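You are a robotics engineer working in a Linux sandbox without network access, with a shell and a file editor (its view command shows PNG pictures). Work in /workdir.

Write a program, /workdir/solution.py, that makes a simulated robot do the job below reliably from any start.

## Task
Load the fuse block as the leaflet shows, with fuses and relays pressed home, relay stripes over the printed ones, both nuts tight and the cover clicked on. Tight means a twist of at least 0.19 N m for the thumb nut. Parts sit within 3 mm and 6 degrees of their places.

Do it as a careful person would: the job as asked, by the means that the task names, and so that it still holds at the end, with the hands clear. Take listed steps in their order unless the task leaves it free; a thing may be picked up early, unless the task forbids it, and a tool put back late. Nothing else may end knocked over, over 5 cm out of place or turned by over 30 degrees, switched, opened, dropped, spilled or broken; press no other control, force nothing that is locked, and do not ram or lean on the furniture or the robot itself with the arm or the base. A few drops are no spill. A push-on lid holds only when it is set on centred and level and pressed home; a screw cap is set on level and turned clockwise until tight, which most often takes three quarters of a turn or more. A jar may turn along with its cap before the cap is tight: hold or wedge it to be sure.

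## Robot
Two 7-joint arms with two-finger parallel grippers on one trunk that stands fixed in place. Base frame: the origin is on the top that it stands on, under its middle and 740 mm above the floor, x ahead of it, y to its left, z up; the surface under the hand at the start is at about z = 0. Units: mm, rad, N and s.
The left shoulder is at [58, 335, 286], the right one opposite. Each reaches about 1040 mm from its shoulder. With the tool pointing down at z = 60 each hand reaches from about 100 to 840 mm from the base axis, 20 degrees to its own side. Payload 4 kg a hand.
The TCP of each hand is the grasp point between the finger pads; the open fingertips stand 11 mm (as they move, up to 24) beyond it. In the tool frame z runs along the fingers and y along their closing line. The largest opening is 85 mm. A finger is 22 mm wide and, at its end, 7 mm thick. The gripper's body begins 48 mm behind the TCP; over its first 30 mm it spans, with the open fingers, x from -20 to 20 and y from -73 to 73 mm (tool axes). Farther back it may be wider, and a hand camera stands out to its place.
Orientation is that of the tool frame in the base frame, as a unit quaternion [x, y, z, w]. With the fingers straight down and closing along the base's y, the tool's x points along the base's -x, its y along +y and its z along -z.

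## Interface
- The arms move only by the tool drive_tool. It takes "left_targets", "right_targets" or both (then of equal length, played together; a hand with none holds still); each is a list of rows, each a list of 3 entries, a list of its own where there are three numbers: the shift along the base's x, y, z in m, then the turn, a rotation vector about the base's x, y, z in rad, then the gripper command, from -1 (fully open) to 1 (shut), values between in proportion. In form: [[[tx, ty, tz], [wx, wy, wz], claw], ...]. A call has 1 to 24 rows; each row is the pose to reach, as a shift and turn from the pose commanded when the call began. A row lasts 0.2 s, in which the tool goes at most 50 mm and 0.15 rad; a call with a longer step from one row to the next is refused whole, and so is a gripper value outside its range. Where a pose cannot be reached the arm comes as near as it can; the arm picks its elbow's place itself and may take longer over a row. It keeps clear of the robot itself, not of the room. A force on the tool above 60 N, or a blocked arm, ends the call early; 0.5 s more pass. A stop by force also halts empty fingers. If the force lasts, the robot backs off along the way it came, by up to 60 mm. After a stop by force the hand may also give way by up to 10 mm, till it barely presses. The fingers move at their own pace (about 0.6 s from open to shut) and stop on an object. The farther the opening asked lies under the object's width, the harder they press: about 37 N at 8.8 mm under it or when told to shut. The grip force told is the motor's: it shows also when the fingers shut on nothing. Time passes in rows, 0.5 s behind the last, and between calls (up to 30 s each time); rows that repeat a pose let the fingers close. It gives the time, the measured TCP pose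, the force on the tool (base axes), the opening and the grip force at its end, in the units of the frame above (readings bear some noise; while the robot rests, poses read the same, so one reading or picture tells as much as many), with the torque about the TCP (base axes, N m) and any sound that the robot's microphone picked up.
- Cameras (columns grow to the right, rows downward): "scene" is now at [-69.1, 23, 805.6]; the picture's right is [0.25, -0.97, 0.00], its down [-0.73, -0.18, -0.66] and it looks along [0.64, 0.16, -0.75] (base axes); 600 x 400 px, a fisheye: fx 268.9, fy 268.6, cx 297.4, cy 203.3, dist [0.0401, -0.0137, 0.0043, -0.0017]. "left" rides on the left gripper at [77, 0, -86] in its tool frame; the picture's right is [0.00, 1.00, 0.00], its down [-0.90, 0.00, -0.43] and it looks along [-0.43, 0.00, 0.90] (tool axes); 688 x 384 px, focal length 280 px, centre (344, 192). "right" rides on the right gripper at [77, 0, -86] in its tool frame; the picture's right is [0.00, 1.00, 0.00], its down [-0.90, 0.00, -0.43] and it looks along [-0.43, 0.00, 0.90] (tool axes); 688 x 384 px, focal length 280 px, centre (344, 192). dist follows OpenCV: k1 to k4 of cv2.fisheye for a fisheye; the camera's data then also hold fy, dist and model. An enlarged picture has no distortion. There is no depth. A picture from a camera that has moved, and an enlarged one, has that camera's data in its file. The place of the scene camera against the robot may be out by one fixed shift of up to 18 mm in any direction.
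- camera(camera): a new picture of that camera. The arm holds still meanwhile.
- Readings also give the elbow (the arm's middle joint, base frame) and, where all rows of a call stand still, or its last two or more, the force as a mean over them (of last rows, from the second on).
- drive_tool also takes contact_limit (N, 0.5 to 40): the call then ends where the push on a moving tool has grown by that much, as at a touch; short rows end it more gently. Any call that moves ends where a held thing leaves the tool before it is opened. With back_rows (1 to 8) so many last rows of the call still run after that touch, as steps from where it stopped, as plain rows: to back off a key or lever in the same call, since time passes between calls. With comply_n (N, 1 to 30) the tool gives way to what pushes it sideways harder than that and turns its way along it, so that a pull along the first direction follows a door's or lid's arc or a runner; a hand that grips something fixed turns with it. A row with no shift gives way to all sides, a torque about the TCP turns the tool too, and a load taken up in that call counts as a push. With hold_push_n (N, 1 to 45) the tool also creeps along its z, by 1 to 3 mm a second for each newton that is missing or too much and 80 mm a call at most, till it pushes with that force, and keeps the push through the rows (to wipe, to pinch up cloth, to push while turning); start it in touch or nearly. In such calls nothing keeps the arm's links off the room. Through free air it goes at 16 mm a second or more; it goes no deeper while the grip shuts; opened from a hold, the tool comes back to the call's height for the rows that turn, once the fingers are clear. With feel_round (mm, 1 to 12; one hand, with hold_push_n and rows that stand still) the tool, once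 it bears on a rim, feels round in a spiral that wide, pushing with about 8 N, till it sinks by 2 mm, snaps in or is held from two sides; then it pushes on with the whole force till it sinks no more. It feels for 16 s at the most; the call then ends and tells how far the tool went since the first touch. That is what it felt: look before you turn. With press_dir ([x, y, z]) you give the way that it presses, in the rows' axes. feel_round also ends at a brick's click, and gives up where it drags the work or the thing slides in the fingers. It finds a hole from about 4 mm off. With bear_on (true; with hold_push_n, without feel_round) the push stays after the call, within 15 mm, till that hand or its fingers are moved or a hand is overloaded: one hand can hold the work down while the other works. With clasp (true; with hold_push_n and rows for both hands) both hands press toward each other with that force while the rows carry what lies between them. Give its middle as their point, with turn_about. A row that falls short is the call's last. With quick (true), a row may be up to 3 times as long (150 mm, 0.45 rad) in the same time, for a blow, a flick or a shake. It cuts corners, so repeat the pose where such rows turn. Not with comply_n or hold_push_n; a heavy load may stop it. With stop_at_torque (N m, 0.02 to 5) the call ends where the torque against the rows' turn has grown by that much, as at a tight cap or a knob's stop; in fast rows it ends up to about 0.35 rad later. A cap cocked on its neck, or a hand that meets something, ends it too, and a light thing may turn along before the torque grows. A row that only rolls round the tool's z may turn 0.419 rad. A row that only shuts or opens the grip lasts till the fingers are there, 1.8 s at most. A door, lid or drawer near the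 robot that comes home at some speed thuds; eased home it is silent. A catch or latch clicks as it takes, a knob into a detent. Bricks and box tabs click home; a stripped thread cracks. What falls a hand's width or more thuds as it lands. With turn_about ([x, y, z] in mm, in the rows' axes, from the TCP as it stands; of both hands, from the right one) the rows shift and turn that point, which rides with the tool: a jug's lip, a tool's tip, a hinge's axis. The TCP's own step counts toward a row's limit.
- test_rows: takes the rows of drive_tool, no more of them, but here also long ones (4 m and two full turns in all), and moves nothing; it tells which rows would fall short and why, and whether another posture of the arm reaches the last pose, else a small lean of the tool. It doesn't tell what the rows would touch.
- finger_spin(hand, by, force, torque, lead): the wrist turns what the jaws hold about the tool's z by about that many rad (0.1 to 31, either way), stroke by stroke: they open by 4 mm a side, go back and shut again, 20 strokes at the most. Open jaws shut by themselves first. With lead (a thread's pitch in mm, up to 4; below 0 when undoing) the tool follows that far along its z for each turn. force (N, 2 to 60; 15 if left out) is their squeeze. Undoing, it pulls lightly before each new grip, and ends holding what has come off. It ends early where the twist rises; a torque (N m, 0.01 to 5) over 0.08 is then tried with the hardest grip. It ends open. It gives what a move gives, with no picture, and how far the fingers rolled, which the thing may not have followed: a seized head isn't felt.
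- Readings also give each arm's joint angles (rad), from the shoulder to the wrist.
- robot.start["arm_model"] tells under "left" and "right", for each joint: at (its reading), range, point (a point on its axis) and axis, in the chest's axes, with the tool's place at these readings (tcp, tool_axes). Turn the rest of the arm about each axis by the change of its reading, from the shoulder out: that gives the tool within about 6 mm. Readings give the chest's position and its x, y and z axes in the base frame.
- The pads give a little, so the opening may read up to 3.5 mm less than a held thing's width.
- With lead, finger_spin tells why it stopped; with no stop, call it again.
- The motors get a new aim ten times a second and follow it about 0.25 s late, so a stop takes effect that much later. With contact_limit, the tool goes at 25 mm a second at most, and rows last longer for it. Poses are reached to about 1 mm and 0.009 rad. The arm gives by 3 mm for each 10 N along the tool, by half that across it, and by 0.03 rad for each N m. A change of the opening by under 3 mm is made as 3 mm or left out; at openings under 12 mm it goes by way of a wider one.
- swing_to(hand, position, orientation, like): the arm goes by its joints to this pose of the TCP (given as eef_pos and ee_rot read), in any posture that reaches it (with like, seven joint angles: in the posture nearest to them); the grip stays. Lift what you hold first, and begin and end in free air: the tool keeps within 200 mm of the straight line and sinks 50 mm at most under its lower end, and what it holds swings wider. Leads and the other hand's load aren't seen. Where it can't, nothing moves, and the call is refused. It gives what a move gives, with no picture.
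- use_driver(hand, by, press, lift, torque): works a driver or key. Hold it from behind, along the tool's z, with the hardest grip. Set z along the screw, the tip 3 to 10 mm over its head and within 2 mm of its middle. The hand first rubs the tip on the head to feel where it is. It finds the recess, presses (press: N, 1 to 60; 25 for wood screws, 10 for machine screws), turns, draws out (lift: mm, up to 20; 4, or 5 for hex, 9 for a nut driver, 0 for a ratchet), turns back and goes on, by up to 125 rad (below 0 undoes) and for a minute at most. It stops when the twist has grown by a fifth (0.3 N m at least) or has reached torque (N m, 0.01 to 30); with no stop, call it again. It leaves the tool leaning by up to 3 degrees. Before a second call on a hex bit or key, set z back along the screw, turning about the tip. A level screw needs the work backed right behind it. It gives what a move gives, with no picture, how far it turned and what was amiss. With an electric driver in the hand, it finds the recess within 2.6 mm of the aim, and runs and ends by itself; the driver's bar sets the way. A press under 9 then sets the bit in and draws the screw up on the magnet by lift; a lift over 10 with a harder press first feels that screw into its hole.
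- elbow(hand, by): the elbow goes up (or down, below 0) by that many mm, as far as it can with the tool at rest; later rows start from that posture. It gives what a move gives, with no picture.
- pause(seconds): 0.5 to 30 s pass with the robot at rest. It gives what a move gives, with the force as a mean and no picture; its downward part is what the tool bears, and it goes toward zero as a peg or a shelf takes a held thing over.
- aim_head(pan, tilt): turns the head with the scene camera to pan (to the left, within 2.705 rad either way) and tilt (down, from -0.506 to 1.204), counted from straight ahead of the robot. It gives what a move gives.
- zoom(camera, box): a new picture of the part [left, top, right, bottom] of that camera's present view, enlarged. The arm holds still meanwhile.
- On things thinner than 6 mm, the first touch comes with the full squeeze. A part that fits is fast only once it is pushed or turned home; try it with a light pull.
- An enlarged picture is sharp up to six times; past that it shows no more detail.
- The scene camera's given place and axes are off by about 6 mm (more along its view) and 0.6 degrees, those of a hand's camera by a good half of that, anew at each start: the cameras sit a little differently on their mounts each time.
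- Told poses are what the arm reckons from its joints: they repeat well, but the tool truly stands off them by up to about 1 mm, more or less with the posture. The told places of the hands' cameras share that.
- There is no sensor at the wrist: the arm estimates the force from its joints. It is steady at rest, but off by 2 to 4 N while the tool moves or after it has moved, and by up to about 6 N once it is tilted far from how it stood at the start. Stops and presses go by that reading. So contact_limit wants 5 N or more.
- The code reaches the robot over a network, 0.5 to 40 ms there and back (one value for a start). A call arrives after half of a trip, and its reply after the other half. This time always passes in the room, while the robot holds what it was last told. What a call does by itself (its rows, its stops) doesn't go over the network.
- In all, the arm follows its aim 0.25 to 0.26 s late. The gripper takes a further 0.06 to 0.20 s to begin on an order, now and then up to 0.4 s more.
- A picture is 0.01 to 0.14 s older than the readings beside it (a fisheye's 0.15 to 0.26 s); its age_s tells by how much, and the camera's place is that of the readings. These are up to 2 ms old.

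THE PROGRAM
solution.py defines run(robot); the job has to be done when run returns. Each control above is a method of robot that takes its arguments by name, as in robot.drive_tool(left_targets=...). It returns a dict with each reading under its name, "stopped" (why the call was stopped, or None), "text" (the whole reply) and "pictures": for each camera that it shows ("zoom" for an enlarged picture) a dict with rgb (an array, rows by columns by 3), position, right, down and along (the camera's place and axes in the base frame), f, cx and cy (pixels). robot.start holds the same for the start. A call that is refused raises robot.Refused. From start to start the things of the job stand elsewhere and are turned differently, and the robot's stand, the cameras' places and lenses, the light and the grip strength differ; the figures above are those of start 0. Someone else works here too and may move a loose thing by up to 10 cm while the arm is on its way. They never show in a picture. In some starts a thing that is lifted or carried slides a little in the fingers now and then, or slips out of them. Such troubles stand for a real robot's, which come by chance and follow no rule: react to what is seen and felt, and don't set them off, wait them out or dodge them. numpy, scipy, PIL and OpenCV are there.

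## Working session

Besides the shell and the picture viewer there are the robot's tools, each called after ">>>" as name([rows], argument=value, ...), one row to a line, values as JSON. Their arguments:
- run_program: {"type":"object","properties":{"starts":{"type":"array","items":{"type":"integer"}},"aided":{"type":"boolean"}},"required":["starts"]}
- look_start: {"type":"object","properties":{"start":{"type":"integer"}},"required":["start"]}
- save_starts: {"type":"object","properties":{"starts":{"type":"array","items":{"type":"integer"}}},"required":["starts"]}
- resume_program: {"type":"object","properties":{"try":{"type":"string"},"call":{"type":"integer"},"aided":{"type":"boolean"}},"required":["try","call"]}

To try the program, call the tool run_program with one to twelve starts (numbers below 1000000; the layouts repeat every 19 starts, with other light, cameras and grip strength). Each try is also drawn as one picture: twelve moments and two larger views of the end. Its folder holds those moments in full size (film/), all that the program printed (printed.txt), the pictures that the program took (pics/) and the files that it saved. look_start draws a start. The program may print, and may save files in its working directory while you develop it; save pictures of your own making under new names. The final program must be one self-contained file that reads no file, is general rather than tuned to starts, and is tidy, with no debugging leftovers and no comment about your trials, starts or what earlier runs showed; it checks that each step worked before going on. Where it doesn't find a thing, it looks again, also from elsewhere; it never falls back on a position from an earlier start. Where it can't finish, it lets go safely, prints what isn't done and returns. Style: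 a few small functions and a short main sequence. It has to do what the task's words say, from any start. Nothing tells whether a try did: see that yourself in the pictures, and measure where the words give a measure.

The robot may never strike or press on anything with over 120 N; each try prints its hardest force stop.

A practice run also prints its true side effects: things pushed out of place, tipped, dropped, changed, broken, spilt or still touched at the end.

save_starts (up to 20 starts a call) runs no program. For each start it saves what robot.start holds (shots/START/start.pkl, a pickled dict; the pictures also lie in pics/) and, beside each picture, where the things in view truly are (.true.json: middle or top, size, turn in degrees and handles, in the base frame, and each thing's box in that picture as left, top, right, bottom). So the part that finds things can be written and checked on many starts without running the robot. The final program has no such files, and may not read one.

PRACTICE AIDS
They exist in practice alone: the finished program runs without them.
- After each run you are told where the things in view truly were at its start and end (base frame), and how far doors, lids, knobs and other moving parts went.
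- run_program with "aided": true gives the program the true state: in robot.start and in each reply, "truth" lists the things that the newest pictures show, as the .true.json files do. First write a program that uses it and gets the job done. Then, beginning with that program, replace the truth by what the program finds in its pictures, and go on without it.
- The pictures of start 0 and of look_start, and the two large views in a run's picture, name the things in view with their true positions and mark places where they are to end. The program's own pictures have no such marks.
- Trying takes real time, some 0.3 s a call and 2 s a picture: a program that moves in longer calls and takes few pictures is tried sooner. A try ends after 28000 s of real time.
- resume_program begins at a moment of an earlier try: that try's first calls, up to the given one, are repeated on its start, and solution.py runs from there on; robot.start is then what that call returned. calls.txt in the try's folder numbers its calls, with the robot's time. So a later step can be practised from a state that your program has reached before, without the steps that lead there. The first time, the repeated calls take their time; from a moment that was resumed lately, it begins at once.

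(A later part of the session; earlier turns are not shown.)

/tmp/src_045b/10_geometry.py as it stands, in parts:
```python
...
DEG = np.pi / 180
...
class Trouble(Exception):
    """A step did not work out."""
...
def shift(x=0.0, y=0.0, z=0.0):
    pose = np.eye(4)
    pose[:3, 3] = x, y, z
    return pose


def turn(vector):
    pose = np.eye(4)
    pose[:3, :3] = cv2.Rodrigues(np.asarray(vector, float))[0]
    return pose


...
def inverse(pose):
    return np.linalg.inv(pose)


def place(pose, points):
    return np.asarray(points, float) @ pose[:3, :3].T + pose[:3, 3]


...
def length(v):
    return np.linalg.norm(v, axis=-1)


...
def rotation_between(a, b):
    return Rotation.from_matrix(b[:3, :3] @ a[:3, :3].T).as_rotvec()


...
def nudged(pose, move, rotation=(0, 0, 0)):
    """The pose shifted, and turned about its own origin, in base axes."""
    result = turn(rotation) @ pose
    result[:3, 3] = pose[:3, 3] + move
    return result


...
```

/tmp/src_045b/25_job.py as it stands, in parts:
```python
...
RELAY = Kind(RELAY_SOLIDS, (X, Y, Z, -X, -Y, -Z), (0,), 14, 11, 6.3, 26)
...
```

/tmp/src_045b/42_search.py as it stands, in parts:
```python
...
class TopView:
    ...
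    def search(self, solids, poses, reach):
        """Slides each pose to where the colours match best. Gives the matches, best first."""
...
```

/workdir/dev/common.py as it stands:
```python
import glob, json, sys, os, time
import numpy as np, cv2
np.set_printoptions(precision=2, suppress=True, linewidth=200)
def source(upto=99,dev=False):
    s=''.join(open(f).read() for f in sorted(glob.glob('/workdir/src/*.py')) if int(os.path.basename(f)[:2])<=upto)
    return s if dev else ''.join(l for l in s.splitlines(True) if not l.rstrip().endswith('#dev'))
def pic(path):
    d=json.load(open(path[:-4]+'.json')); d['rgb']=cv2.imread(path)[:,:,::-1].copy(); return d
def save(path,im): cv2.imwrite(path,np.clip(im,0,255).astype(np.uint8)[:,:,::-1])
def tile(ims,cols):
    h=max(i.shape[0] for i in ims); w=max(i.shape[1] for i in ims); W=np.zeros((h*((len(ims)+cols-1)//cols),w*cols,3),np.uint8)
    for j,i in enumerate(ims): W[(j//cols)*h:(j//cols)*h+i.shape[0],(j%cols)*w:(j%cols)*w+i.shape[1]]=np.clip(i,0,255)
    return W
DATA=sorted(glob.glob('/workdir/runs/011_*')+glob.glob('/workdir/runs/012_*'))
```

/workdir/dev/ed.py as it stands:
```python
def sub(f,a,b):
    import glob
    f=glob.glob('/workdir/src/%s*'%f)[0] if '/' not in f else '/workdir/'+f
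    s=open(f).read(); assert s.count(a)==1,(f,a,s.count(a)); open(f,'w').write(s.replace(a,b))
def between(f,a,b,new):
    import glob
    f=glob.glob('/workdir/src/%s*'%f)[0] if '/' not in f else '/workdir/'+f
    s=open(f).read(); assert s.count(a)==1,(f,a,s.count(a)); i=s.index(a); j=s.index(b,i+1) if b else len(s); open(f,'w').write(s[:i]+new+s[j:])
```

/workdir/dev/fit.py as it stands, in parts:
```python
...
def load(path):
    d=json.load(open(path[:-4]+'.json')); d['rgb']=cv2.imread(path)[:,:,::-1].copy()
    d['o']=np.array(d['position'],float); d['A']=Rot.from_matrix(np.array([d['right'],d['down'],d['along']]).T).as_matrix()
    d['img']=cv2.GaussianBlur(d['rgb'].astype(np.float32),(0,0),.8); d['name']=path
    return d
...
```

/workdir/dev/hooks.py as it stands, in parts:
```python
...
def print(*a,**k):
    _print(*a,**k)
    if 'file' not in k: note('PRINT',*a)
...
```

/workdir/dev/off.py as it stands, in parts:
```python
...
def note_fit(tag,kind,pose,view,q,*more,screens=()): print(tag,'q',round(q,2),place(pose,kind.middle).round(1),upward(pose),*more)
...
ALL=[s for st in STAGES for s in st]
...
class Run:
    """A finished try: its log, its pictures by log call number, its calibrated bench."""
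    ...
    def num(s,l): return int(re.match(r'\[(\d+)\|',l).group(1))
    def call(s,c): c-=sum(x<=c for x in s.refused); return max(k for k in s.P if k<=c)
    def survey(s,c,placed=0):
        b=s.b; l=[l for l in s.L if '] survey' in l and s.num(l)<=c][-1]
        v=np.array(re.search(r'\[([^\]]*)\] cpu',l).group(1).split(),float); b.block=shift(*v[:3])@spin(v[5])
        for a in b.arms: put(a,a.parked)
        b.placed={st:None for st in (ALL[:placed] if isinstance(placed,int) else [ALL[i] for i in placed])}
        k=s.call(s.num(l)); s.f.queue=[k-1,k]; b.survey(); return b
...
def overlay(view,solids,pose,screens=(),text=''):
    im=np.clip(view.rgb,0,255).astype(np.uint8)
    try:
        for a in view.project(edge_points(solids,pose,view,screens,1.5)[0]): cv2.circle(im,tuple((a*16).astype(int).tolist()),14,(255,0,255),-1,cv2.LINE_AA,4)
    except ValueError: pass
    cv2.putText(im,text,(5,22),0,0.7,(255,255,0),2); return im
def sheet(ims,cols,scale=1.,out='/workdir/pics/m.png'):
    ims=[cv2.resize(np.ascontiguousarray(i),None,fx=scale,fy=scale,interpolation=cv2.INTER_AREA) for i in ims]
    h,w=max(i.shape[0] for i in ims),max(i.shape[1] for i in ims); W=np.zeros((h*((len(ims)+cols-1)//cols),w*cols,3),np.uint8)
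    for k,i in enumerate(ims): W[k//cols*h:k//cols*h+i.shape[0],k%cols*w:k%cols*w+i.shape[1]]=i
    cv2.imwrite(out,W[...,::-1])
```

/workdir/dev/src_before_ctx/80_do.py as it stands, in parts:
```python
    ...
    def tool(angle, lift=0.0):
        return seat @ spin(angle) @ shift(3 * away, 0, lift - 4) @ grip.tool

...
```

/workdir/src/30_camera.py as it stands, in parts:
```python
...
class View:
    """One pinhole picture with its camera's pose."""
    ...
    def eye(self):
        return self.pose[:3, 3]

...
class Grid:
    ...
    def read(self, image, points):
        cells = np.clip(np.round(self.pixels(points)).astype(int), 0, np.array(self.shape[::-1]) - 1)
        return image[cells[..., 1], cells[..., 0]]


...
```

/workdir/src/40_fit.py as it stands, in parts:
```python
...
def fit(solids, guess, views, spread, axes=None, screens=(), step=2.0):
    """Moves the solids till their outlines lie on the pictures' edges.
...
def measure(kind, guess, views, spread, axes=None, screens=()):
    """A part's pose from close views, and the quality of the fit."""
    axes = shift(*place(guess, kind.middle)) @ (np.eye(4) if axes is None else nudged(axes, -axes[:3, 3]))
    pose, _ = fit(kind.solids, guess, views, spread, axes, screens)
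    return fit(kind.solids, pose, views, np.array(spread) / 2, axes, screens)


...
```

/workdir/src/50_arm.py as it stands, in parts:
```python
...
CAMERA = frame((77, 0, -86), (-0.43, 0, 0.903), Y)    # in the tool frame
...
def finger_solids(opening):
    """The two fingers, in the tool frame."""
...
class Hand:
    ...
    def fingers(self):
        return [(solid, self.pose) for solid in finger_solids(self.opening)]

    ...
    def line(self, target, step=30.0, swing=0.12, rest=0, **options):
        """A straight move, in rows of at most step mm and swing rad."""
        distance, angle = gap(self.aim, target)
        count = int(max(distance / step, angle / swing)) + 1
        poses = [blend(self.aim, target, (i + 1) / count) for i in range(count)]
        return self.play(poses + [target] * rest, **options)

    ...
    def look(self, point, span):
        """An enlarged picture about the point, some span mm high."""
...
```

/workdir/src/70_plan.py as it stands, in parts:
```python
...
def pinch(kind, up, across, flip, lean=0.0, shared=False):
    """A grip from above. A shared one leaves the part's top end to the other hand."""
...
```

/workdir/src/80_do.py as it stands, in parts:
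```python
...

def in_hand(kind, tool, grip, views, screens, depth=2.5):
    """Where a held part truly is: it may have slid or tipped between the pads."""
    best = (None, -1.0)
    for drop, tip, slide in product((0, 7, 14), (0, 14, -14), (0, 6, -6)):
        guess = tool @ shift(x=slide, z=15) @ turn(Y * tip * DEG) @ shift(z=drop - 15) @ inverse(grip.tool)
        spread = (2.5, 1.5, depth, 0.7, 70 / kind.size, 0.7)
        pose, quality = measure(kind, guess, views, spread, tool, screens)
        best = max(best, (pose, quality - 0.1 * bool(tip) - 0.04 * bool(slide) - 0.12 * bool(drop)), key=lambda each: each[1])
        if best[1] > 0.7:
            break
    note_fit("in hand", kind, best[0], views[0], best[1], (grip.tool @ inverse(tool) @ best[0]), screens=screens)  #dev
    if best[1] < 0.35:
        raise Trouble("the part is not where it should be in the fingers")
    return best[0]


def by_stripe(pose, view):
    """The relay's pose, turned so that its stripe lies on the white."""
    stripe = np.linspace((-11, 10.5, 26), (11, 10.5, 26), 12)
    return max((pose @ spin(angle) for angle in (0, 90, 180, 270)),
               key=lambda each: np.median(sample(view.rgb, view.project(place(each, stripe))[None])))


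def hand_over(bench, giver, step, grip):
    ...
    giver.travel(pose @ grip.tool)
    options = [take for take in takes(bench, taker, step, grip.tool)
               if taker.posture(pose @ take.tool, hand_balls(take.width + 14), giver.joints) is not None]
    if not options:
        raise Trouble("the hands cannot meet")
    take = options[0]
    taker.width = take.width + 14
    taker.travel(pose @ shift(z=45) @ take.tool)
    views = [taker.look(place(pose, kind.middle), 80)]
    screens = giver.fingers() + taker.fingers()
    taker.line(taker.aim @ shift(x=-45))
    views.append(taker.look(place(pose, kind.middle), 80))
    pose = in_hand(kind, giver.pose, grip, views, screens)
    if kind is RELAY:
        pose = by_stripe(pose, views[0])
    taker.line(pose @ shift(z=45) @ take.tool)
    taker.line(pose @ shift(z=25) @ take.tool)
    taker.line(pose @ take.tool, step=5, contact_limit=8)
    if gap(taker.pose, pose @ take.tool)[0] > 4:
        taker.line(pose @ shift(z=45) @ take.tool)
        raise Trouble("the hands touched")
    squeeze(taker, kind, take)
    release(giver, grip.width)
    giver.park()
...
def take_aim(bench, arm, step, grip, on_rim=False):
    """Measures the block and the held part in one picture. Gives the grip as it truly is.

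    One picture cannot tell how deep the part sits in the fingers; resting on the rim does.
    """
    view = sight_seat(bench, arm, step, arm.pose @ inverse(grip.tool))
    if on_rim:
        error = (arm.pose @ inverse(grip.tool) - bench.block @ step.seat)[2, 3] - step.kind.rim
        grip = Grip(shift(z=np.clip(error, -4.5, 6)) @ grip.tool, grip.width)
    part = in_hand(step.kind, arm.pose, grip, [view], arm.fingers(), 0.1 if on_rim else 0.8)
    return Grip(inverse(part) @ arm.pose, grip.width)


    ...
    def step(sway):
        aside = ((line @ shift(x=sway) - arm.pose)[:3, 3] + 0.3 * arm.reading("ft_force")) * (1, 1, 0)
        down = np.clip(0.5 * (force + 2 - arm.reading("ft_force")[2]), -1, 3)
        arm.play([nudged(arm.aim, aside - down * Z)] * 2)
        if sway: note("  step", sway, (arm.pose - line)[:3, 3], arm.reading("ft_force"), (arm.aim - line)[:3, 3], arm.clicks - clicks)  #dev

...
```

View /workdir/pics/m.png

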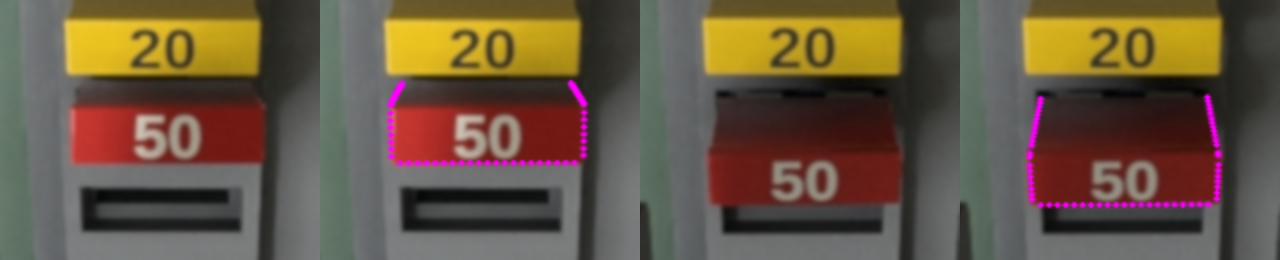

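```bash
cd /workdir && head -c 600 runs/048_start63/calls.txt && cat > dev/t47.py <<'P'
import glob,re,sys
import numpy as np
np.set_printoptions(precision=2,suppress=True,linewidth=200)
def vec(l,k=-1): return np.array(re.findall(r'\[([^\[\]]*)\]',l)[k].split(),float)
for kind in('fuse','relay'):
  D=[]
  for r in sorted(glob.glob('runs/04[58]_*')):
    L=open(r+'/log.txt').read().splitlines(); name=''; over=None; seats=[]
    for i,l in enumerate(L):
        if ' PLAN ' in l: name=re.search(r'PLAN (.*?) (left|right)',l).group(1); over=None; seats=[]; flip=0
        if '] in hand' in l:
            if '] block' in L[i-1]: seats.append(vec(l))
            else: over=vec(l); q=float(re.search(r' q ([\d.]+)',l).group(1))
        if '] pressed 1' in l and over is not None and len(seats)==1 and kind in name and 'puller' not in name:
            D.append([*over,*seats[0],vec(l,1)[2]-seats[0][2],q])
  D=np.array(D); print(kind,len(D)); print('over mean',D[:,:6].mean(0),'sd',D[:,:6].std(0)); print('seat mean',D[:,6:12].mean(0),'sd',D[:,6:12].std(0)); print('depth',D[:,12].mean(),D[:,12].std())
  for j,n in((12,'depth'),(6,'seat x'),(7,'seat y'),(10,'seat tilt')):
    A=np.column_stack([D[:,[0,1,2,4]],np.ones(len(D))]); c=np.linalg.lstsq(A,D[:,j],rcond=None)[0]; print(n,'~ over x,y,z,tilt,1',c,'resid',(D[:,j]-A@c).std().round(2))
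P
python3 dev/t47.py
```

```text
1 1.3 s aim_head
2 1.3 s camera
3 6.5 s swing_to
4 7.2 s drive_tool
5 11.2 s swing_to
6 11.9 s drive_tool
7 11.9 s zoom
8 12.0 s zoom
9 17.9 s swing_to
10 20.7 s swing_to
11 21.4 s drive_tool
12 21.4 s zoom
13 26.7 s swing_to
14 27.4 s drive_tool
15 27.4 s zoom
16 34.2 s swing_to
17 34.9 s drive_tool
18 34.9 s zoom
19 37.4 s swing_to
20 38.1 s drive_tool
21 38.1 s zoom
22 43.2 s swing_to
23 47.9 s swing_to
24 48.6 s drive_tool
25 53.9 s swing_to
26 59.1 s swing_to
27 59.8 s drive_tool
28 59.8 s zoom
29 66.6 s swing_to
30 67.3 s drive_tool
31 67.3 s zoom
32 72.6 s swing_to
33 73.3 s drive_tool
fuse 191
over mean [-0.73 -0.08  0.27  0.06  0.97 -0.08] sd [1.12 1.2  1.57 0.39 1.4  0.39]
seat mean [-0.1   0.15 -0.21 -0.01  0.12  0.03] sd [1.37 0.94 0.52 0.41 1.13 0.22]
depth -0.3108376963350786 1.5360550988982256
depth ~ over x,y,z,tilt,1 [-0.43  0.13  0.42 -0.05 -0.67] resid 1.19
seat x ~ over x,y,z,tilt,1 [-0.73 -0.03 -0.04  0.19 -0.81] resid 1.07
seat y ~ over x,y,z,tilt,1 [-0.15 -0.34 -0.04 -0.03  0.05] resid 0.83
seat tilt ~ over x,y,z,tilt,1 [-0.06 -0.1  -0.14 -0.5   0.59] resid 0.84
relay 34
over mean [-0.01  0.1  -0.29  0.09 -0.75  0.05] sd [2.3  1.13 1.62 0.48 2.84 0.45]
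seat mean [ 0.51 -0.06 -0.61  0.15 -0.77 -0.09] sd [1.72 0.8  0.49 0.38 2.79 0.24]
depth -0.6597058823529411 1.7447677837973632
depth ~ over x,y,z,tilt,1 [-0.04 -0.06  0.75 -0.   -0.44] resid 1.28
seat x ~ over x,y,z,tilt,1 [-0.62 -0.1   0.1  -0.02  0.52] resid 0.96
seat y ~ over x,y,z,tilt,1 [-0.21 -0.03  0.04  0.06 -0.  ] resid 0.72
seat tilt ~ over x,y,z,tilt,1 [ 0.67 -0.01 -0.22  0.5  -0.45] resid 1.04
```

```bash
cd /workdir/dev && cat > t48.py <<'P'
# collect hand-overs and first looks at the seat
from off import *
import off
off.note=lambda *a:None
def vec(l,k=-1): return np.array(re.findall(r'\[([^\[\]]*)\]',l)[k].split(),float)
def mat(v): return shift(*v[:3])@turn(v[3:]*DEG)
out=[]
for r in sorted(glob.glob('/workdir/runs/04[58]_*'))+glob.glob('/workdir/runs/047_start54'):
    name=os.path.basename(r)
    try: R=Run(name)
    except Exception as e: print(name,e); continue
    L=R.L; cur=None
    for i,l in enumerate(L):
        if ' PLAN ' in l:
            m=re.search(r'PLAN (.*?) (left|right)',l); step=next(s for s in ALL if s.name==m.group(1)); cur=dict(run=name,step=ALL.index(step),giver=m.group(2),seats=[]); out.append(cur)
        if '] in hand' in l:
            c=R.call(R.num(l)); d=dict(call=R.num(l),dev=vec(l),q=float(re.search(r' q ([\d.]+)',l).group(1)),at=vec(l,1))
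            if '] block' in L[i-1]: d['pics']=[R.P[c]]; cur['seats'].append(d)
            else: d['pics']=[R.P[max(k for k in R.P if k<c)],R.P[c]]; cur['over']=d
            cur['cal']={a.name:(a.gains,a.correction) for a in R.b.arms}
        if '] pressed 1' in l and cur['seats']: cur['P']=vec(l,1)[2]-sum(s['dev'][2] for s in cur['seats'][:1]) if len(cur['seats'])==1 else None
    print(name,len(out),flush=True)
pickle.dump([o for o in out if 'cal' in o],open('/tmp/overs.pkl','wb'))
P
time python3 t48.py 2>&1 | tail -3
```

```text
048_start72 580
048_start73 599
047_start54 630
real	0m43.500s
user	0m59.460s
sys	0m2.620s
```

```bash
cd /workdir/dev && cat > t49.py <<'P'
from off import *
import off
off.note_fit=lambda *a,**k:None
np.set_printoptions(precision=1,suppress=True,linewidth=200)
def mat(v): return shift(*v[:3])@turn(v[3:]*DEG)
def v6(p): return np.append(p[:3,3],np.degrees(rotation_between(np.eye(4),p)))
def cases():
  for o in pickle.load(open('/tmp/overs.pkl','rb')):
    if 'over' not in o or o['step']>11: continue
    kind=ALL[o['step']].kind; taker='left' if o['giver']=='right' else 'right'; ov=o['over']
    views=[View(pic(p),*o['cal'][taker]) for p in ov['pics']]; tool=views[0].told@inverse(CAMERA)
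    if abs(tool[2,2])<0.4: continue
    # the part's frame as the program had it: flip is unknown, so try both and keep the one that explains the log
    best=None
    for flip in (1,-1):
        take=pinch(kind,Z,Y,flip); nom=tool@inverse(take.tool)@shift(z=-45)
        e=ov['at']-place(nom@mat(ov['dev']),kind.middle)
        if best is None or length(e)<best[0]: best=length(e),shift(*e)@nom,take
    _,nom,take=best; up=X*np.sign(nom[2,0]); grip=pinch(kind,up,np.cross(Z,up),1,shared=True); giver=nom@grip.tool
    screens=[(s,giver) for s in finger_solids(grip.width)]+[(s,tool) for s in finger_solids(take.width+14)]
    yield o,kind,views,nom,take,grip,giver,screens,best[0]
if __name__=='__main__':
  res=[]
  for o,kind,views,nom,take,grip,giver,screens,e in cases():
    r=dict(o=o,e=e,hyp={})
    for name,vs,sp in (('two',views,(2.5,1.5,2.5,.7,70/kind.size,.7)),('twofix',views,(0.15,1.5,2.5,.7,70/kind.size,.7)),('onefix',views[:1],(0.15,1.5,2.5,.7,70/kind.size,.7)),('onefix2',views[:1],(0.15,1.5,2.5,.4,0.6,.4))):
        p,q=fit(kind.solids,nom,vs,sp,shift(*place(nom,kind.middle))@nudged(giver,-giver[:3,3]),screens)
        p,q=fit(kind.solids,p,vs,np.array(sp)/2,shift(*place(nom,kind.middle))@nudged(giver,-giver[:3,3]),screens)
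        r['hyp'][name]=(v6(inverse(nom)@p),q)
    res.append(r)
  pickle.dump(res,open('/tmp/overs_res.pkl','wb'))
P
time python3 t49.py; cat > t50.py <<'P'
from t49 import *
res=pickle.load(open('/tmp/overs_res.pkl','rb')); print(len(res),np.percentile([r['e'] for r in res],[50,90,99]))
np.set_printoptions(precision=2)
for k,sel in (('fuse',lambda s:s<9),('relay',lambda s:s>=9)):
  G=[r for r in res if sel(r['o']['step']) and r['o'].get('P') is not None and abs(r['o']['over']['dev'][4])<10]
  truez=np.array([r['o']['over']['dev'][2]-r['o']['P'] for r in G]); print(k,len(G),'true z mean sd',truez.mean(),truez.std(),'log err sd',np.std([r['o']['P'] for r in G]))
  for n in G[0]['hyp']:
    V=np.array([r['hyp'][n][0] for r in G]); q=np.array([r['hyp'][n][1] for r in G]); err=V[:,2]-truez
    print(' ',n,'mean',V.mean(0),'sd',V.std(0),'err sd %.2f max %.1f'%(err.std(),np.abs(err-err.mean()).max()),'q',np.percentile(q,[0,2,10,50]))
np.set_printoptions(precision=1)
for r in res:
  o=r['o']; d=o['over']['dev']
  if length(d[[0,2]])>4.5 or abs(d[4])>5 or r['hyp']['onefix'][1]<0.55: print(o['run'],o['over']['call'],o['step'],d[[0,2,4]],o['over']['q'],*[(n[:4],h[0][[0,2,4]].round(1).tolist(),round(float(h[1]),2)) for n,h in list(r['hyp'].items())[1:3]],'seat',[s['dev'][[0,2,4]].tolist() for s in o['seats'][:1]],o.get('P') and round(o['P'],1))
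P
python3 t50.py
```

```text
309 [1.5 2.1 3. ]
fuse 197 true z mean sd 0.5841624365482234 1.4461139714021223 log err sd 1.5291890195247713
  two mean [-0.68 -0.01  0.28  0.01  0.68 -0.1 ] sd [1.15 1.23 1.57 0.4  1.18 0.43] err sd 1.53 max 4.2 q [0.41 0.58 0.63 0.77]
  twofix mean [-0.55 -0.01  0.    0.01  0.59 -0.06] sd [1.08 1.23 0.04 0.39 1.25 0.36] err sd 1.44 max 7.3 q [0.39 0.42 0.51 0.69]
  onefix mean [-0.48 -0.04  0.    0.01  0.7  -0.07] sd [1.12 1.26 0.01 0.39 1.21 0.36] err sd 1.44 max 7.3 q [0.48 0.63 0.7  0.79]
  onefix2 mean [-0.42 -0.03  0.    0.    0.31 -0.02] sd [1.12 1.24 0.01 0.16 0.44 0.12] err sd 1.44 max 7.3 q [0.27 0.57 0.61 0.74]
relay 34 true z mean sd 0.33499999999999996 1.4139811339119146 log err sd 1.83272918901752
  two mean [ 0.28  0.18 -0.2  -0.    0.14  0.09] sd [0.95 1.15 1.22 0.53 1.4  0.41] err sd 1.68 max 4.5 q [0.38 0.42 0.5  0.66]
  twofix mean [ 0.21  0.15 -0.01 -0.01 -0.02  0.06] sd [0.96 1.17 0.04 0.57 1.4  0.43] err sd 1.41 max 3.0 q [0.32 0.44 0.52 0.63]
  onefix mean [ 0.31  0.12 -0.01  0.13 -0.55 -0.05] sd [0.99 1.14 0.01 0.5  1.28 0.37] err sd 1.41 max 3.0 q [0.53 0.55 0.6  0.84]
  onefix2 mean [ 0.23  0.11 -0.02  0.08 -0.07 -0.07] sd [0.97 1.12 0.01 0.22 0.26 0.21] err sd 1.41 max 3.0 q [0.51 0.55 0.58 0.76]
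045_start43 405 5 [-2.7  4.8  0.3] 0.73 ('twof', [-1.1, 0.0, -0.9], 0.46) ('onef', [-0.5, 0.0, 1.5], 0.79) seat [[-0.5, -0.7, -0.5]] None
045_start43 538 7 [  1.   -0.7 -14.1] 0.64 ('twof', [-4.9, -0.0, 2.0], 0.49) ('onef', [-5.0, -0.0, 1.8], 0.62) seat [[-2.4, 0.2, 10.9]] -1.9
045_start43 714 10 [1.1 0.9 0.4] 0.79 ('twof', [0.8, 0.0, 0.7], 0.52) ('onef', [0.6, -0.0, 0.4], 0.53) seat [[-1.9, -0.1, -0.9]] 0.8
045_start49 316 4 [-1.8 -5.1 -2. ] 0.8 ('twof', [-3.5, -0.0, 0.4], 0.41) ('onef', [-4.1, -0.0, -2.2], 0.72) seat [[-4.7, -0.6, 0.7]] 1.7
045_start54 244 3 [-2.1  4.3  1.1] 0.7 ('twof', [-0.9, 0.0, -0.4], 0.53) ('onef', [-0.1, 0.0, 1.7], 0.71) seat [[1.3, -0.9, -0.4]] None
045_start55 524 6 [-2.5  3.9  1. ] 0.68 ('twof', [-1.0, 0.0, 0.1], 0.45) ('onef', [-0.7, 0.0, 2.0], 0.79) seat [[2.6, -0.3, -1.2]] 2.2
045_start55 848 10 [1.1 1.4 0.2] 0.57 ('twof', [0.9, 0.0, -0.2], 0.49) ('onef', [0.1, -0.0, 0.2], 0.53) seat [[-0.8, -1.1, 1.7]] None
045_start69 222 3 [-2.6  4.3  0. ] 0.71 ('twof', [-0.5, -0.0, 0.7], 0.63) ('onef', [-0.6, -0.0, 0.8], 0.8) seat [[-1.1, -0.0, 0.1]] None
048_start61 740 9 [ 2.1 -1.2 -5.9] 0.84 ('twof', [-0.4, 0.1, 6.2], 0.57) ('onef', [0.2, 0.0, 1.6], 0.69) seat [[0.1, -0.4, 0.0]] -1.3
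048_start63 675 9 [-10.8 -10.8 -15.4] 0.37 ('twof', [-5.5, -0.0, -0.3], 0.32) ('onef', [-3.7, -0.0, 0.0], 0.32) seat [] None
048_start64 602 8 [-3.7  4.   0.9] 0.71 ('twof', [-2.4, -0.0, -0.6], 0.6) ('onef', [-1.9, 0.0, 1.8], 0.82) seat [[1.9, -0.3, -0.7]] None
048_start67 2401 4 [-6.9  0.5  0.3] 0.45 ('twof', [-0.8, -0.0, 0.1], 0.29) ('onef', [-0.8, -0.0, 0.0], 0.32) seat [[0.3, 1.1, 14.3]] None
048_start68 627 9 [ 2.4 -2.  -6. ] 0.86 ('twof', [1.4, -0.0, -3.8], 0.73) ('onef', [1.3, -0.0, -1.4], 0.76) seat [] None
048_start73 782 11 [-12.   -5.8 -15.2] 0.42 ('twof', [-4.7, -0.0, 0.5], 0.33) ('onef', [-3.3, -0.0, -0.3], 0.3) seat [[7.9, 0.6, -16.1]] -4.5
047_start54 231 2 [-3.6  3.2  0.8] 0.74 ('twof', [-2.6, 0.0, -0.3], 0.53) ('onef', [-2.1, 0.0, 1.5], 0.77) seat [[1.4, -0.5, -0.5]] None
047_start54 291 3 [-3.5  7.5  0.3] 0.59 ('twof', [-1.0, 0.0, -1.6], 0.45) ('onef', [0.2, 0.0, 1.7], 0.68) seat [[5.2, -7.2, 1.7]] None
047_start54 824 4 [-1.   0.1 -0.7] 0.42 ('twof', [-0.7, 0.0, -1.3], 0.41) ('onef', [-0.7, 0.0, -1.3], 0.48) seat [[0.9, 0.5, -0.1]] -1.0
real	0m51.753s
user	0m50.209s
sys	0m0.276s
```

```bash
cd /workdir && cp -r src /tmp/src_048 && PYTHONPATH=dev python3 - <<'P'
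from ed import *
between('80','def in_hand(','def by_stripe(','''def in_hand(kind, tool, grip, view, screens, ways):
    """Where a held part truly is. It may have tipped, and moved along one of these axes of the tool.

    One picture cannot tell the two axes apart, but a part that has moved far has slid outward.
    """
    best = (None, -1.0)
    for tip, far, way in product((0, 14, -14), (0, 7, 14, -7), ways):
        guess = tool @ shift(*far * way + 15 * Z) @ turn(Y * tip * DEG) @ shift(z=-15) @ inverse(grip.tool)
        spread = (*0.15 + 2.4 * way + 1.4 * Y, 0.7, 70 / kind.size, 0.7)
        pose, quality = measure(kind, guess, [view], spread, tool, screens)
        aside, _, out = place(inverse(tool) @ pose @ grip.tool, 15 * Z) - 15 * Z
        doubt = 0.12 * bool(tip) + 0.05 * max(abs(aside) - 2.5, 0) * (len(ways) - 1) + 0.004 * abs(out)
        best = max(best, (pose, quality - doubt), key=lambda each: each[1])
        if best[1] > 0.62 and abs(aside) < 2.5:
            break
    note_fit("in hand", kind, best[0], view, best[1], (grip.tool @ inverse(tool) @ best[0]), screens=screens)  #dev
    if best[1] < 0.35:
        raise Trouble("the part is not where it should be in the fingers")
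    return best[0]


''')
sub('80','''    views = [taker.look(place(pose, kind.middle), 80)]
    screens = giver.fingers() + taker.fingers()
    taker.line(taker.aim @ shift(x=-45))
    views.append(taker.look(place(pose, kind.middle), 80))
    pose = in_hand(kind, giver.pose, grip, views, screens)
    if kind is RELAY:
        pose = by_stripe(pose, views[0])
''','''    view = taker.look(place(pose, kind.middle), 80)
    pose = in_hand(kind, giver.pose, grip, view, giver.fingers() + taker.fingers(), [Z])
    if kind is RELAY:
        pose = by_stripe(pose, view)
''')
sub('80','''    part = in_hand(step.kind, arm.pose, grip, [view], arm.fingers(), 0.1 if on_rim else 0.8)''','''    part = in_hand(step.kind, arm.pose, grip, view, arm.fingers(), [X] if on_rim else [X, Z])''')
P
cd dev && cat > t51.py <<'P'
from t49 import *
Q=[]
off.note_fit=lambda tag,kind,pose,view,q,*a,**k:Q.append(q)
def tryit(*a):
    try: return in_hand(*a)
    except Trouble: return None
res=[]; ims=[]
for o,kind,views,nom,take,grip,giver,screens,e in cases():
    p=tryit(kind,giver,grip,views[0],screens,[Z]); v=v6(inverse(nom)@p) if p is not None else np.full(6,np.nan); res.append((o['step'],*v,Q[-1]))
    if not(abs(v[0])<3.5 and abs(v[4])<4.5 and Q[-1]>0.55):
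        print('over',o['run'],o['over']['call'],o['step'],v[[0,2,4]],round(Q[-1],2),'was',o['over']['dev'][[0,2,4]],'seat',[s['dev'][[0,2,4]].tolist() for s in o['seats'][:1]])
        if p is not None and len(ims)<12: ims.append(overlay(views[0],kind.solids,p,screens,o['run'][4:]+' %d'%o['over']['call'])[60:330,190:500])
sheet(ims,4)
res=[];ims=[]
for o in pickle.load(open('/tmp/overs.pkl','rb')):
    if not o['seats']: continue
    s=o['seats'][0]; kind=ALL[o['step']].kind; name=o['giver'] if 'over' not in o else 'left' if o['giver']=='right' else 'right'
    view=View(pic(s['pics'][0]),*o['cal'][name]); tool=view.told@inverse(CAMERA); out=[]
    for flip in ((1,-1) if kind is RELAY else (1,)):
        grip=pinch(kind,Z,Y,flip); scr=[(x,tool) for x in finger_solids(grip.width-1.5)]
        p=tryit(kind,tool,grip,view,scr,[X,Z]); out.append((Q[-1],p,grip))
    q,p,grip=max(out,key=lambda t:t[0]); v=v6(inverse(tool)@p@grip.tool) if p is not None else np.full(6,np.nan); res.append((o['step'],*v,q))
    if not(abs(v[0])<3 and abs(v[2])<2 and abs(v[4])<4.5 and q>0.55):
        print('seat',o['run'],s['call'],o['step'],v[[0,2,4]],round(q,2),'was',s['dev'][[0,2,4]],s['q'],'P',o.get('P') and round(o['P'],1))
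res=np.array(res); np.set_printoptions(precision=2)
for a,b in((0,8),(9,11),(12,12),(13,14),(15,15),(16,16)):
    G=res[(res[:,0]>=a)&(res[:,0]<=b)]; print(a,len(G),np.nanmedian(G[:,1:],0),np.percentile(G[:,-1],[0,5]))
P
time python3 t51.py
```

```text
over 045_start43 538 7 [-5.   0.   1.8] 0.62 was [  1.   -0.7 -14.1] seat [[-2.4, 0.2, 10.9]]
over 045_start43 714 10 [ 0.6 -0.   0.4] 0.52 was [1.1 0.9 0.4] seat [[-1.9, -0.1, -0.9]]
over 045_start49 316 4 [-4.1 -0.  -2.2] 0.7 was [-1.8 -5.1 -2. ] seat [[-4.7, -0.6, 0.7]]
over 045_start55 848 10 [ 0.1 -0.   0.3] 0.53 was [1.1 1.4 0.2] seat [[-0.8, -1.1, 1.7]]
over 045_start66 182 1 [-4.7 -0.  -1.7] 0.7 was [-2.2 -3.5 -4.2] seat [[1.2, -0.1, 2.8]]
over 045_start66 914 10 [ 0.8 -0.   0.8] 0.55 was [-0.2  2.6 -0.1] seat [[1.8, -0.8, 0.1]]
over 048_start63 675 9 [-13.6  -2.1 -14.8] 0.43 was [-10.8 -10.8 -15.4] seat []
over 048_start67 2401 4 [-6.6 -0.  -0.1] 0.5 was [-6.9  0.5  0.3] seat [[0.3, 1.1, 14.3]]
over 048_start73 782 11 [-13.2  -2.1 -14.8] 0.56 was [-12.   -5.8 -15.2] seat [[7.9, 0.6, -16.1]]
over 047_start54 824 4 [-0.7  0.  -1.3] 0.46 was [-1.   0.1 -0.7] seat [[0.9, 0.5, -0.1]]
seat 045_start43 224 2 [-0.2  5.6  0.7] 0.71 was [-3.5 -0.4 -0.3] 0.67 P 1.9
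seat 045_start43 550 7 [-4.9  0.2 11.6] 0.66 was [-2.4  0.2 10.9] 0.74 P -1.9
seat 045_start43 867 12 [-0.  -3.3  0. ] 0.71 was [-1.2  0.   0.5] 0.81 P None
seat 045_start49 331 4 [-1.   6.1  2.6] 0.73 was [-4.7 -0.6  0.7] 0.74 P 1.7
seat 045_start52 351 5 [-0.2 -4.6  0.5] 0.86 was [1.2 0.2 1.8] 0.78 P None
seat 045_start52 556 8 [-0.5 -3.3  1.2] 0.91 was [-0.1  0.2  1.9] 0.84 P None
seat 045_start55 412 4 [-3.7  0.   2.3] 0.63 was [3.1 0.2 0.4] 0.48 P -0.1
seat 045_start66 1030 11 [ 0.3  4.8 -0.7] 0.94 was [-0.5 -0.4  0. ] 0.54 P 3.9
seat 045_start69 1768 16 [ 0.  15.7 -0.1] 0.67 was [1.1 0.5 0.2] 0.51 P None
seat 048_start61 804 10 [ 3.3  0.1 -1.8] 0.9 was [-0.3 -0.6 -1. ] 0.88 P None
seat 048_start63 255 2 [-1.8  4.8  4.5] 0.89 was [-0.8 -6.8  4.9] 0.69 P 3.9
seat 048_start64 88 0 [-0.  -4.5 -0.1] 0.64 was [3.  0.2 1.1] 0.69 P -4.1
seat 048_start67 355 3 [-0.9  8.2  2.1] 0.65 was [  2.6 -13.2   1.8] 0.58 P None
seat 048_start67 975 4 [ 0.6  4.  -1.4] 0.8 was [ 1.8 -7.2 -0.9] 0.77 P None
seat 048_start67 1892 4 [ 0.3  5.3 -0.7] 0.88 was [-1.  -0.5 -2.2] 0.76 P None
seat 048_start67 2426 4 [-1.3 -0.  -1.1] 0.47 was [ 0.3  1.1 14.3] 0.55 P None
seat 048_start67 2891 5 [  5.5   0.5 -14.7] 0.66 was [-4.7  1.3 14.7] 0.66 P None
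seat 048_start67 3784 9 [-0.3  4.2  0.8] 0.92 was [-2.8 -1.5 -0.8] 0.84 P 1.6
seat 048_start67 4017 12 [ 0.6  3.6 -1.6] 0.88 was [-0.6  0.  -0.6] 0.86 P None
seat 048_start68 674 9 [-0.3  8.1  0.7] 0.88 was [ 0.3 -7.8 -1.3] 0.81 P None
seat 048_start70 216 2 [-0.2 -3.8  0.5] 0.68 was [1.6 0.  0.5] 0.73 P -0.9
seat 048_start70 507 5 [-0.1  3.8  0.4] 0.82 was [-2.7 -0.3 -0.6] 0.82 P 0.8
seat 048_start70 1833 15 [ 0.4 -2.8 -1.1] 0.59 was [ 1.5  0.  -1.2] 0.69 P None
seat 048_start71 141 1 [ 0.2 -4.3 -0.7] 0.86 was [2.6 0.2 0.2] 0.84 P -0.6
seat 048_start73 404 5 [-0.9  7.2  2.3] 0.72 was [-5.5 -0.6  0.1] 0.73 P 3.2
seat 048_start73 495 6 [-0.6  5.1  1.5] 0.69 was [-3.8 -0.6 -0.1] 0.77 P 1.3
seat 048_start73 800 11 [ 0.1 -4.7 -0.3] 0.65 was [  7.9   0.6 -16.1] 0.89 P -4.5
seat 047_start54 302 3 [-1.7 -3.3  4.2] 0.56 was [ 5.2 -7.2  1.7] 0.72 P None
seat 047_start54 835 4 [-0.1 -1.8  0.2] 0.51 was [ 0.9  0.5 -0.1] 0.52 P -1.0
0 232 [-0.56  0.26  0.01  0.09  0.07  0.03  0.81] [0.47 0.65]
9 74 [ 0.45 -0.04  0.03 -0.06 -0.67  0.12  0.91] [0.65 0.7 ]
12 24 [-0.44  0.25  0.01 -0.05 -0.2   0.04  0.85] [0.71 0.71]
13 49 [ 0.29  0.09 -0.01 -0.03 -0.73 -0.    0.78] [0.64 0.67]
15 24 [ 0.34  0.05  0.    0.05 -0.82  0.03  0.68] [0.56 0.57]
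16 24 [ 0.01  0.02  0.01 -0.04  0.    0.02  0.82] [0.64 0.68]
real	0m44.923s
user	0m43.718s
sys	0m0.404s
```

View /workdir/pics/m.png

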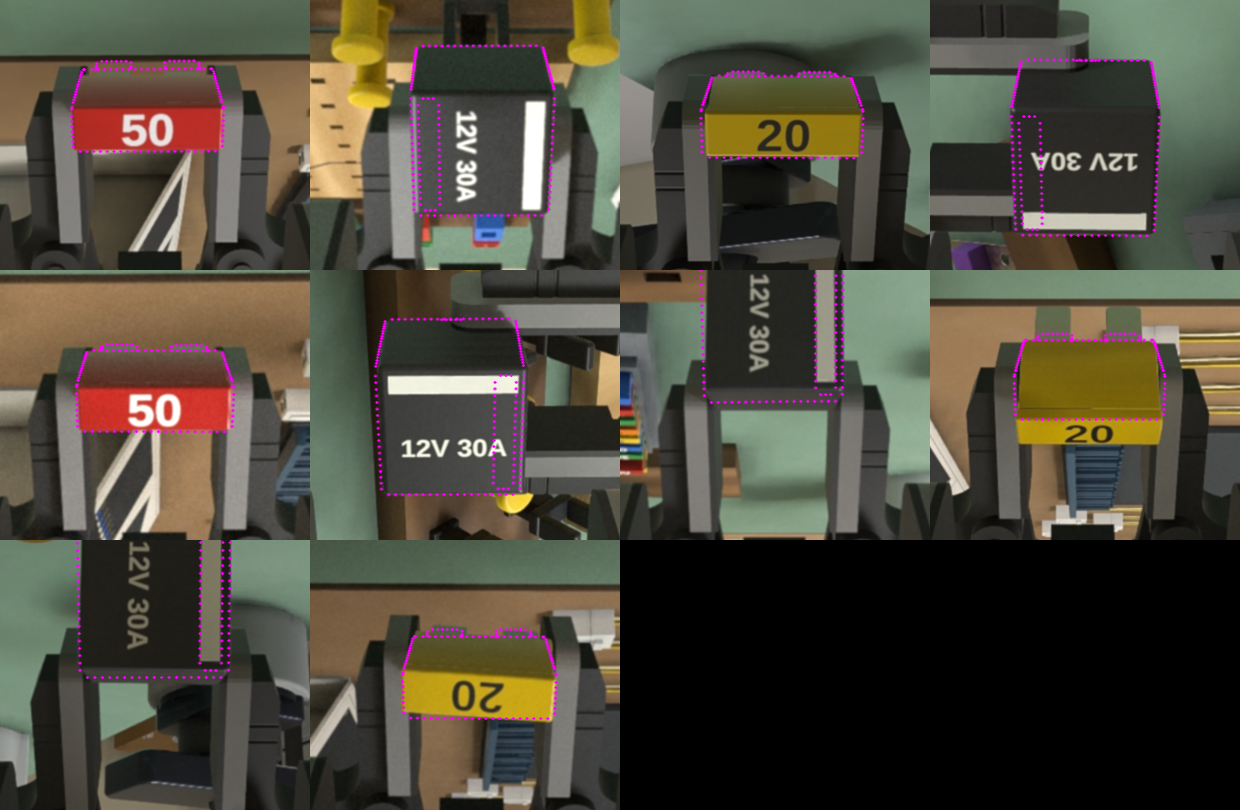

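```bash
cd /workdir/dev && cat > t52.py <<'P'
from t49 import *
off.note_fit=lambda *a,**k:None
rows=[]
for o,kind,views,nom,take,grip,giver,screens,e in cases():
    if not o['seats'] or o['step']>8 or o['run']=='048_start67': continue
    new=in_hand(kind,giver,grip,views[0],screens,[Z]); old=nom@mat(o['over']['dev'])
    s=o['seats'][0]; name='left' if o['giver']=='right' else 'right'
    view=View(pic(s['pics'][0]),*o['cal'][name]); tool=view.told@inverse(CAMERA)
    p=in_hand(kind,tool,take,view,[(x,tool) for x in finger_solids(28.5)],[X])
    seen=v6(inverse(tool)@p@take.tool@shift(z=15))-(0,0,15,0,0,0)          # in the tool frame
    d=v6(inverse(new@take.tool@shift(z=15))@old@take.tool@shift(z=15))     # old aim relative to the new
    rows.append((o['run'],s['call'],seen[0],seen[0]+d[0]+0.76*d[2],np.nan if o.get('P') is None else o['P'],d[2],seen[4],seen[4]+d[4],seen[1],seen[1]+d[1]))
A=np.array([r[2:] for r in rows],float); np.set_printoptions(precision=2)
print('old u',A[:,0].mean(),A[:,0].std(),'new u',A[:,1].mean(),A[:,1].std(),'depth old',np.nanstd(A[:,2]),'new',np.nanstd(A[:,2]+A[:,3]),'tilt',A[:,4].std(),A[:,5].std(),'y',A[:,6].std(),A[:,7].std())
ok=~np.isnan(A[:,2]); print('depth on u',np.polyfit(A[ok,1],A[ok,2]+A[ok,3],1))
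for r in rows:
    if abs(r[2])>2.8 or abs(r[3])>2.8: print(r[:2],'u old %.1f new %.1f  depth old %.1f new %.1f'%(r[2],r[3],r[4],r[4]+r[5]))
P
python3 t52.py
```

```text
old u -0.1810967081573261 1.5676271134823825 new u -0.19514898394215358 1.6160656500286212 depth old 1.529063418336231 new 1.439529181575878 tilt 1.5867939324247258 1.7611654867132147 y 0.4537868183752252 0.5932169756576784
depth on u [ 0.28 -0.53]
('045_start43', 224) u old 3.8 new 3.8  depth old 1.9 new 2.4
('045_start49', 331) u old 4.3 new 6.0  depth old 1.7 new 6.8
('045_start52', 351) u old -3.7 new -3.5  depth old nan new nan
('045_start55', 237) u old -2.8 new -2.0  depth old -1.9 new 0.3
('045_start55', 412) u old -3.0 new -3.5  depth old -0.1 new -2.5
('048_start63', 255) u old 2.9 new 2.6  depth old 3.9 new 3.2
('048_start64', 88) u old -3.6 new -2.7  depth old -4.1 new -1.2
('048_start70', 216) u old -2.8 new -3.0  depth old -0.9 new -1.1
('048_start71', 141) u old -3.4 new -3.6  depth old -0.6 new -0.8
('048_start73', 404) u old 5.0 new 5.1  depth old 3.2 new 1.2
('048_start73', 495) u old 3.7 new 3.7  depth old 1.3 new 0.1
('047_start54', 302) u old 4.0 new 2.8  depth old nan new nan
```

```bash
cd /workdir && cat > dev/t53.py <<'P'
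import glob,re,sys
import numpy as np
np.set_printoptions(precision=2,suppress=True,linewidth=200)
def vec(l,k=-1): return np.array(re.findall(r'\[([^\[\]]*)\]',l)[k].split(),float)
D={}
for r in sorted(sum((glob.glob('runs/%s_*'%a) for a in sys.argv[1:]),[])):
    if r.endswith('048_start67'): continue
    L=open(r+'/log.txt').read().splitlines(); first=False
    for i,l in enumerate(L):
        if ' PLAN ' in l: name=re.search(r'PLAN (.*?) (left|right)',l).group(1); first=True; T=[]
        if '] touch' in l: T.append(vec(l,1)[2])
        if '] seated' in l and first:
            first=False; k=next(k for k in('puller','fuse','relay','link','nut','cover') if k in name)
            D.setdefault(k,[]).append((vec(l)[2],float(re.search(r' q ([\d.]+)',l).group(1)),T[0] if T else np.nan,len(T)))
for k,v in D.items():
    v=np.array(v); print(k,len(v),'h',np.percentile(v[:,0],[0,5,50,95,100]),'q',np.percentile(v[:,1],[0,5,50]),'touch',np.sort(v[:,2])[-5:],'tries',np.bincount(v[:,3].astype(int)))
P
python3 dev/t53.py 045 048
```

```text
fuse 204 h [-7.9  -1.48 -0.3   1.3   1.7 ] q [0.6  0.67 0.81] touch [14.3  14.73 15.13 16.61 17.32] tries [  0 188  16]
relay 71 h [-5.1  -3.15 -0.1   0.9   1.7 ] q [0.25 0.61 0.85] touch [10.17 10.26   nan   nan   nan] tries [ 3 33 35]
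link 23 h [-2.9  -1.5  -1.1  -0.11  0.2 ] q [0.25 0.6  0.83] touch [-0.42 -0.33 -0.25 -0.18   nan] tries [ 1 22]
nut 45 h [-0.7  -0.5  -0.1   0.28  0.3 ] q [0.81 0.82 0.92] touch [0.19 0.26 0.28 0.4  0.45] tries [ 0 45]
puller 22 h [-0.3  -0.1   0.45  1.09  1.4 ] q [0.59 0.65 0.9 ] touch [ 0.63  1.19  1.33 12.06 12.1 ] tries [ 0 20  2]
cover 22 h [-0.3  -0.07  1.    2.1   2.4 ] q [0.64 0.64 0.71] touch [2.45 3.24 4.29 4.41 8.6 ] tries [ 0 19  2  0  0  0  0  0  1]
```

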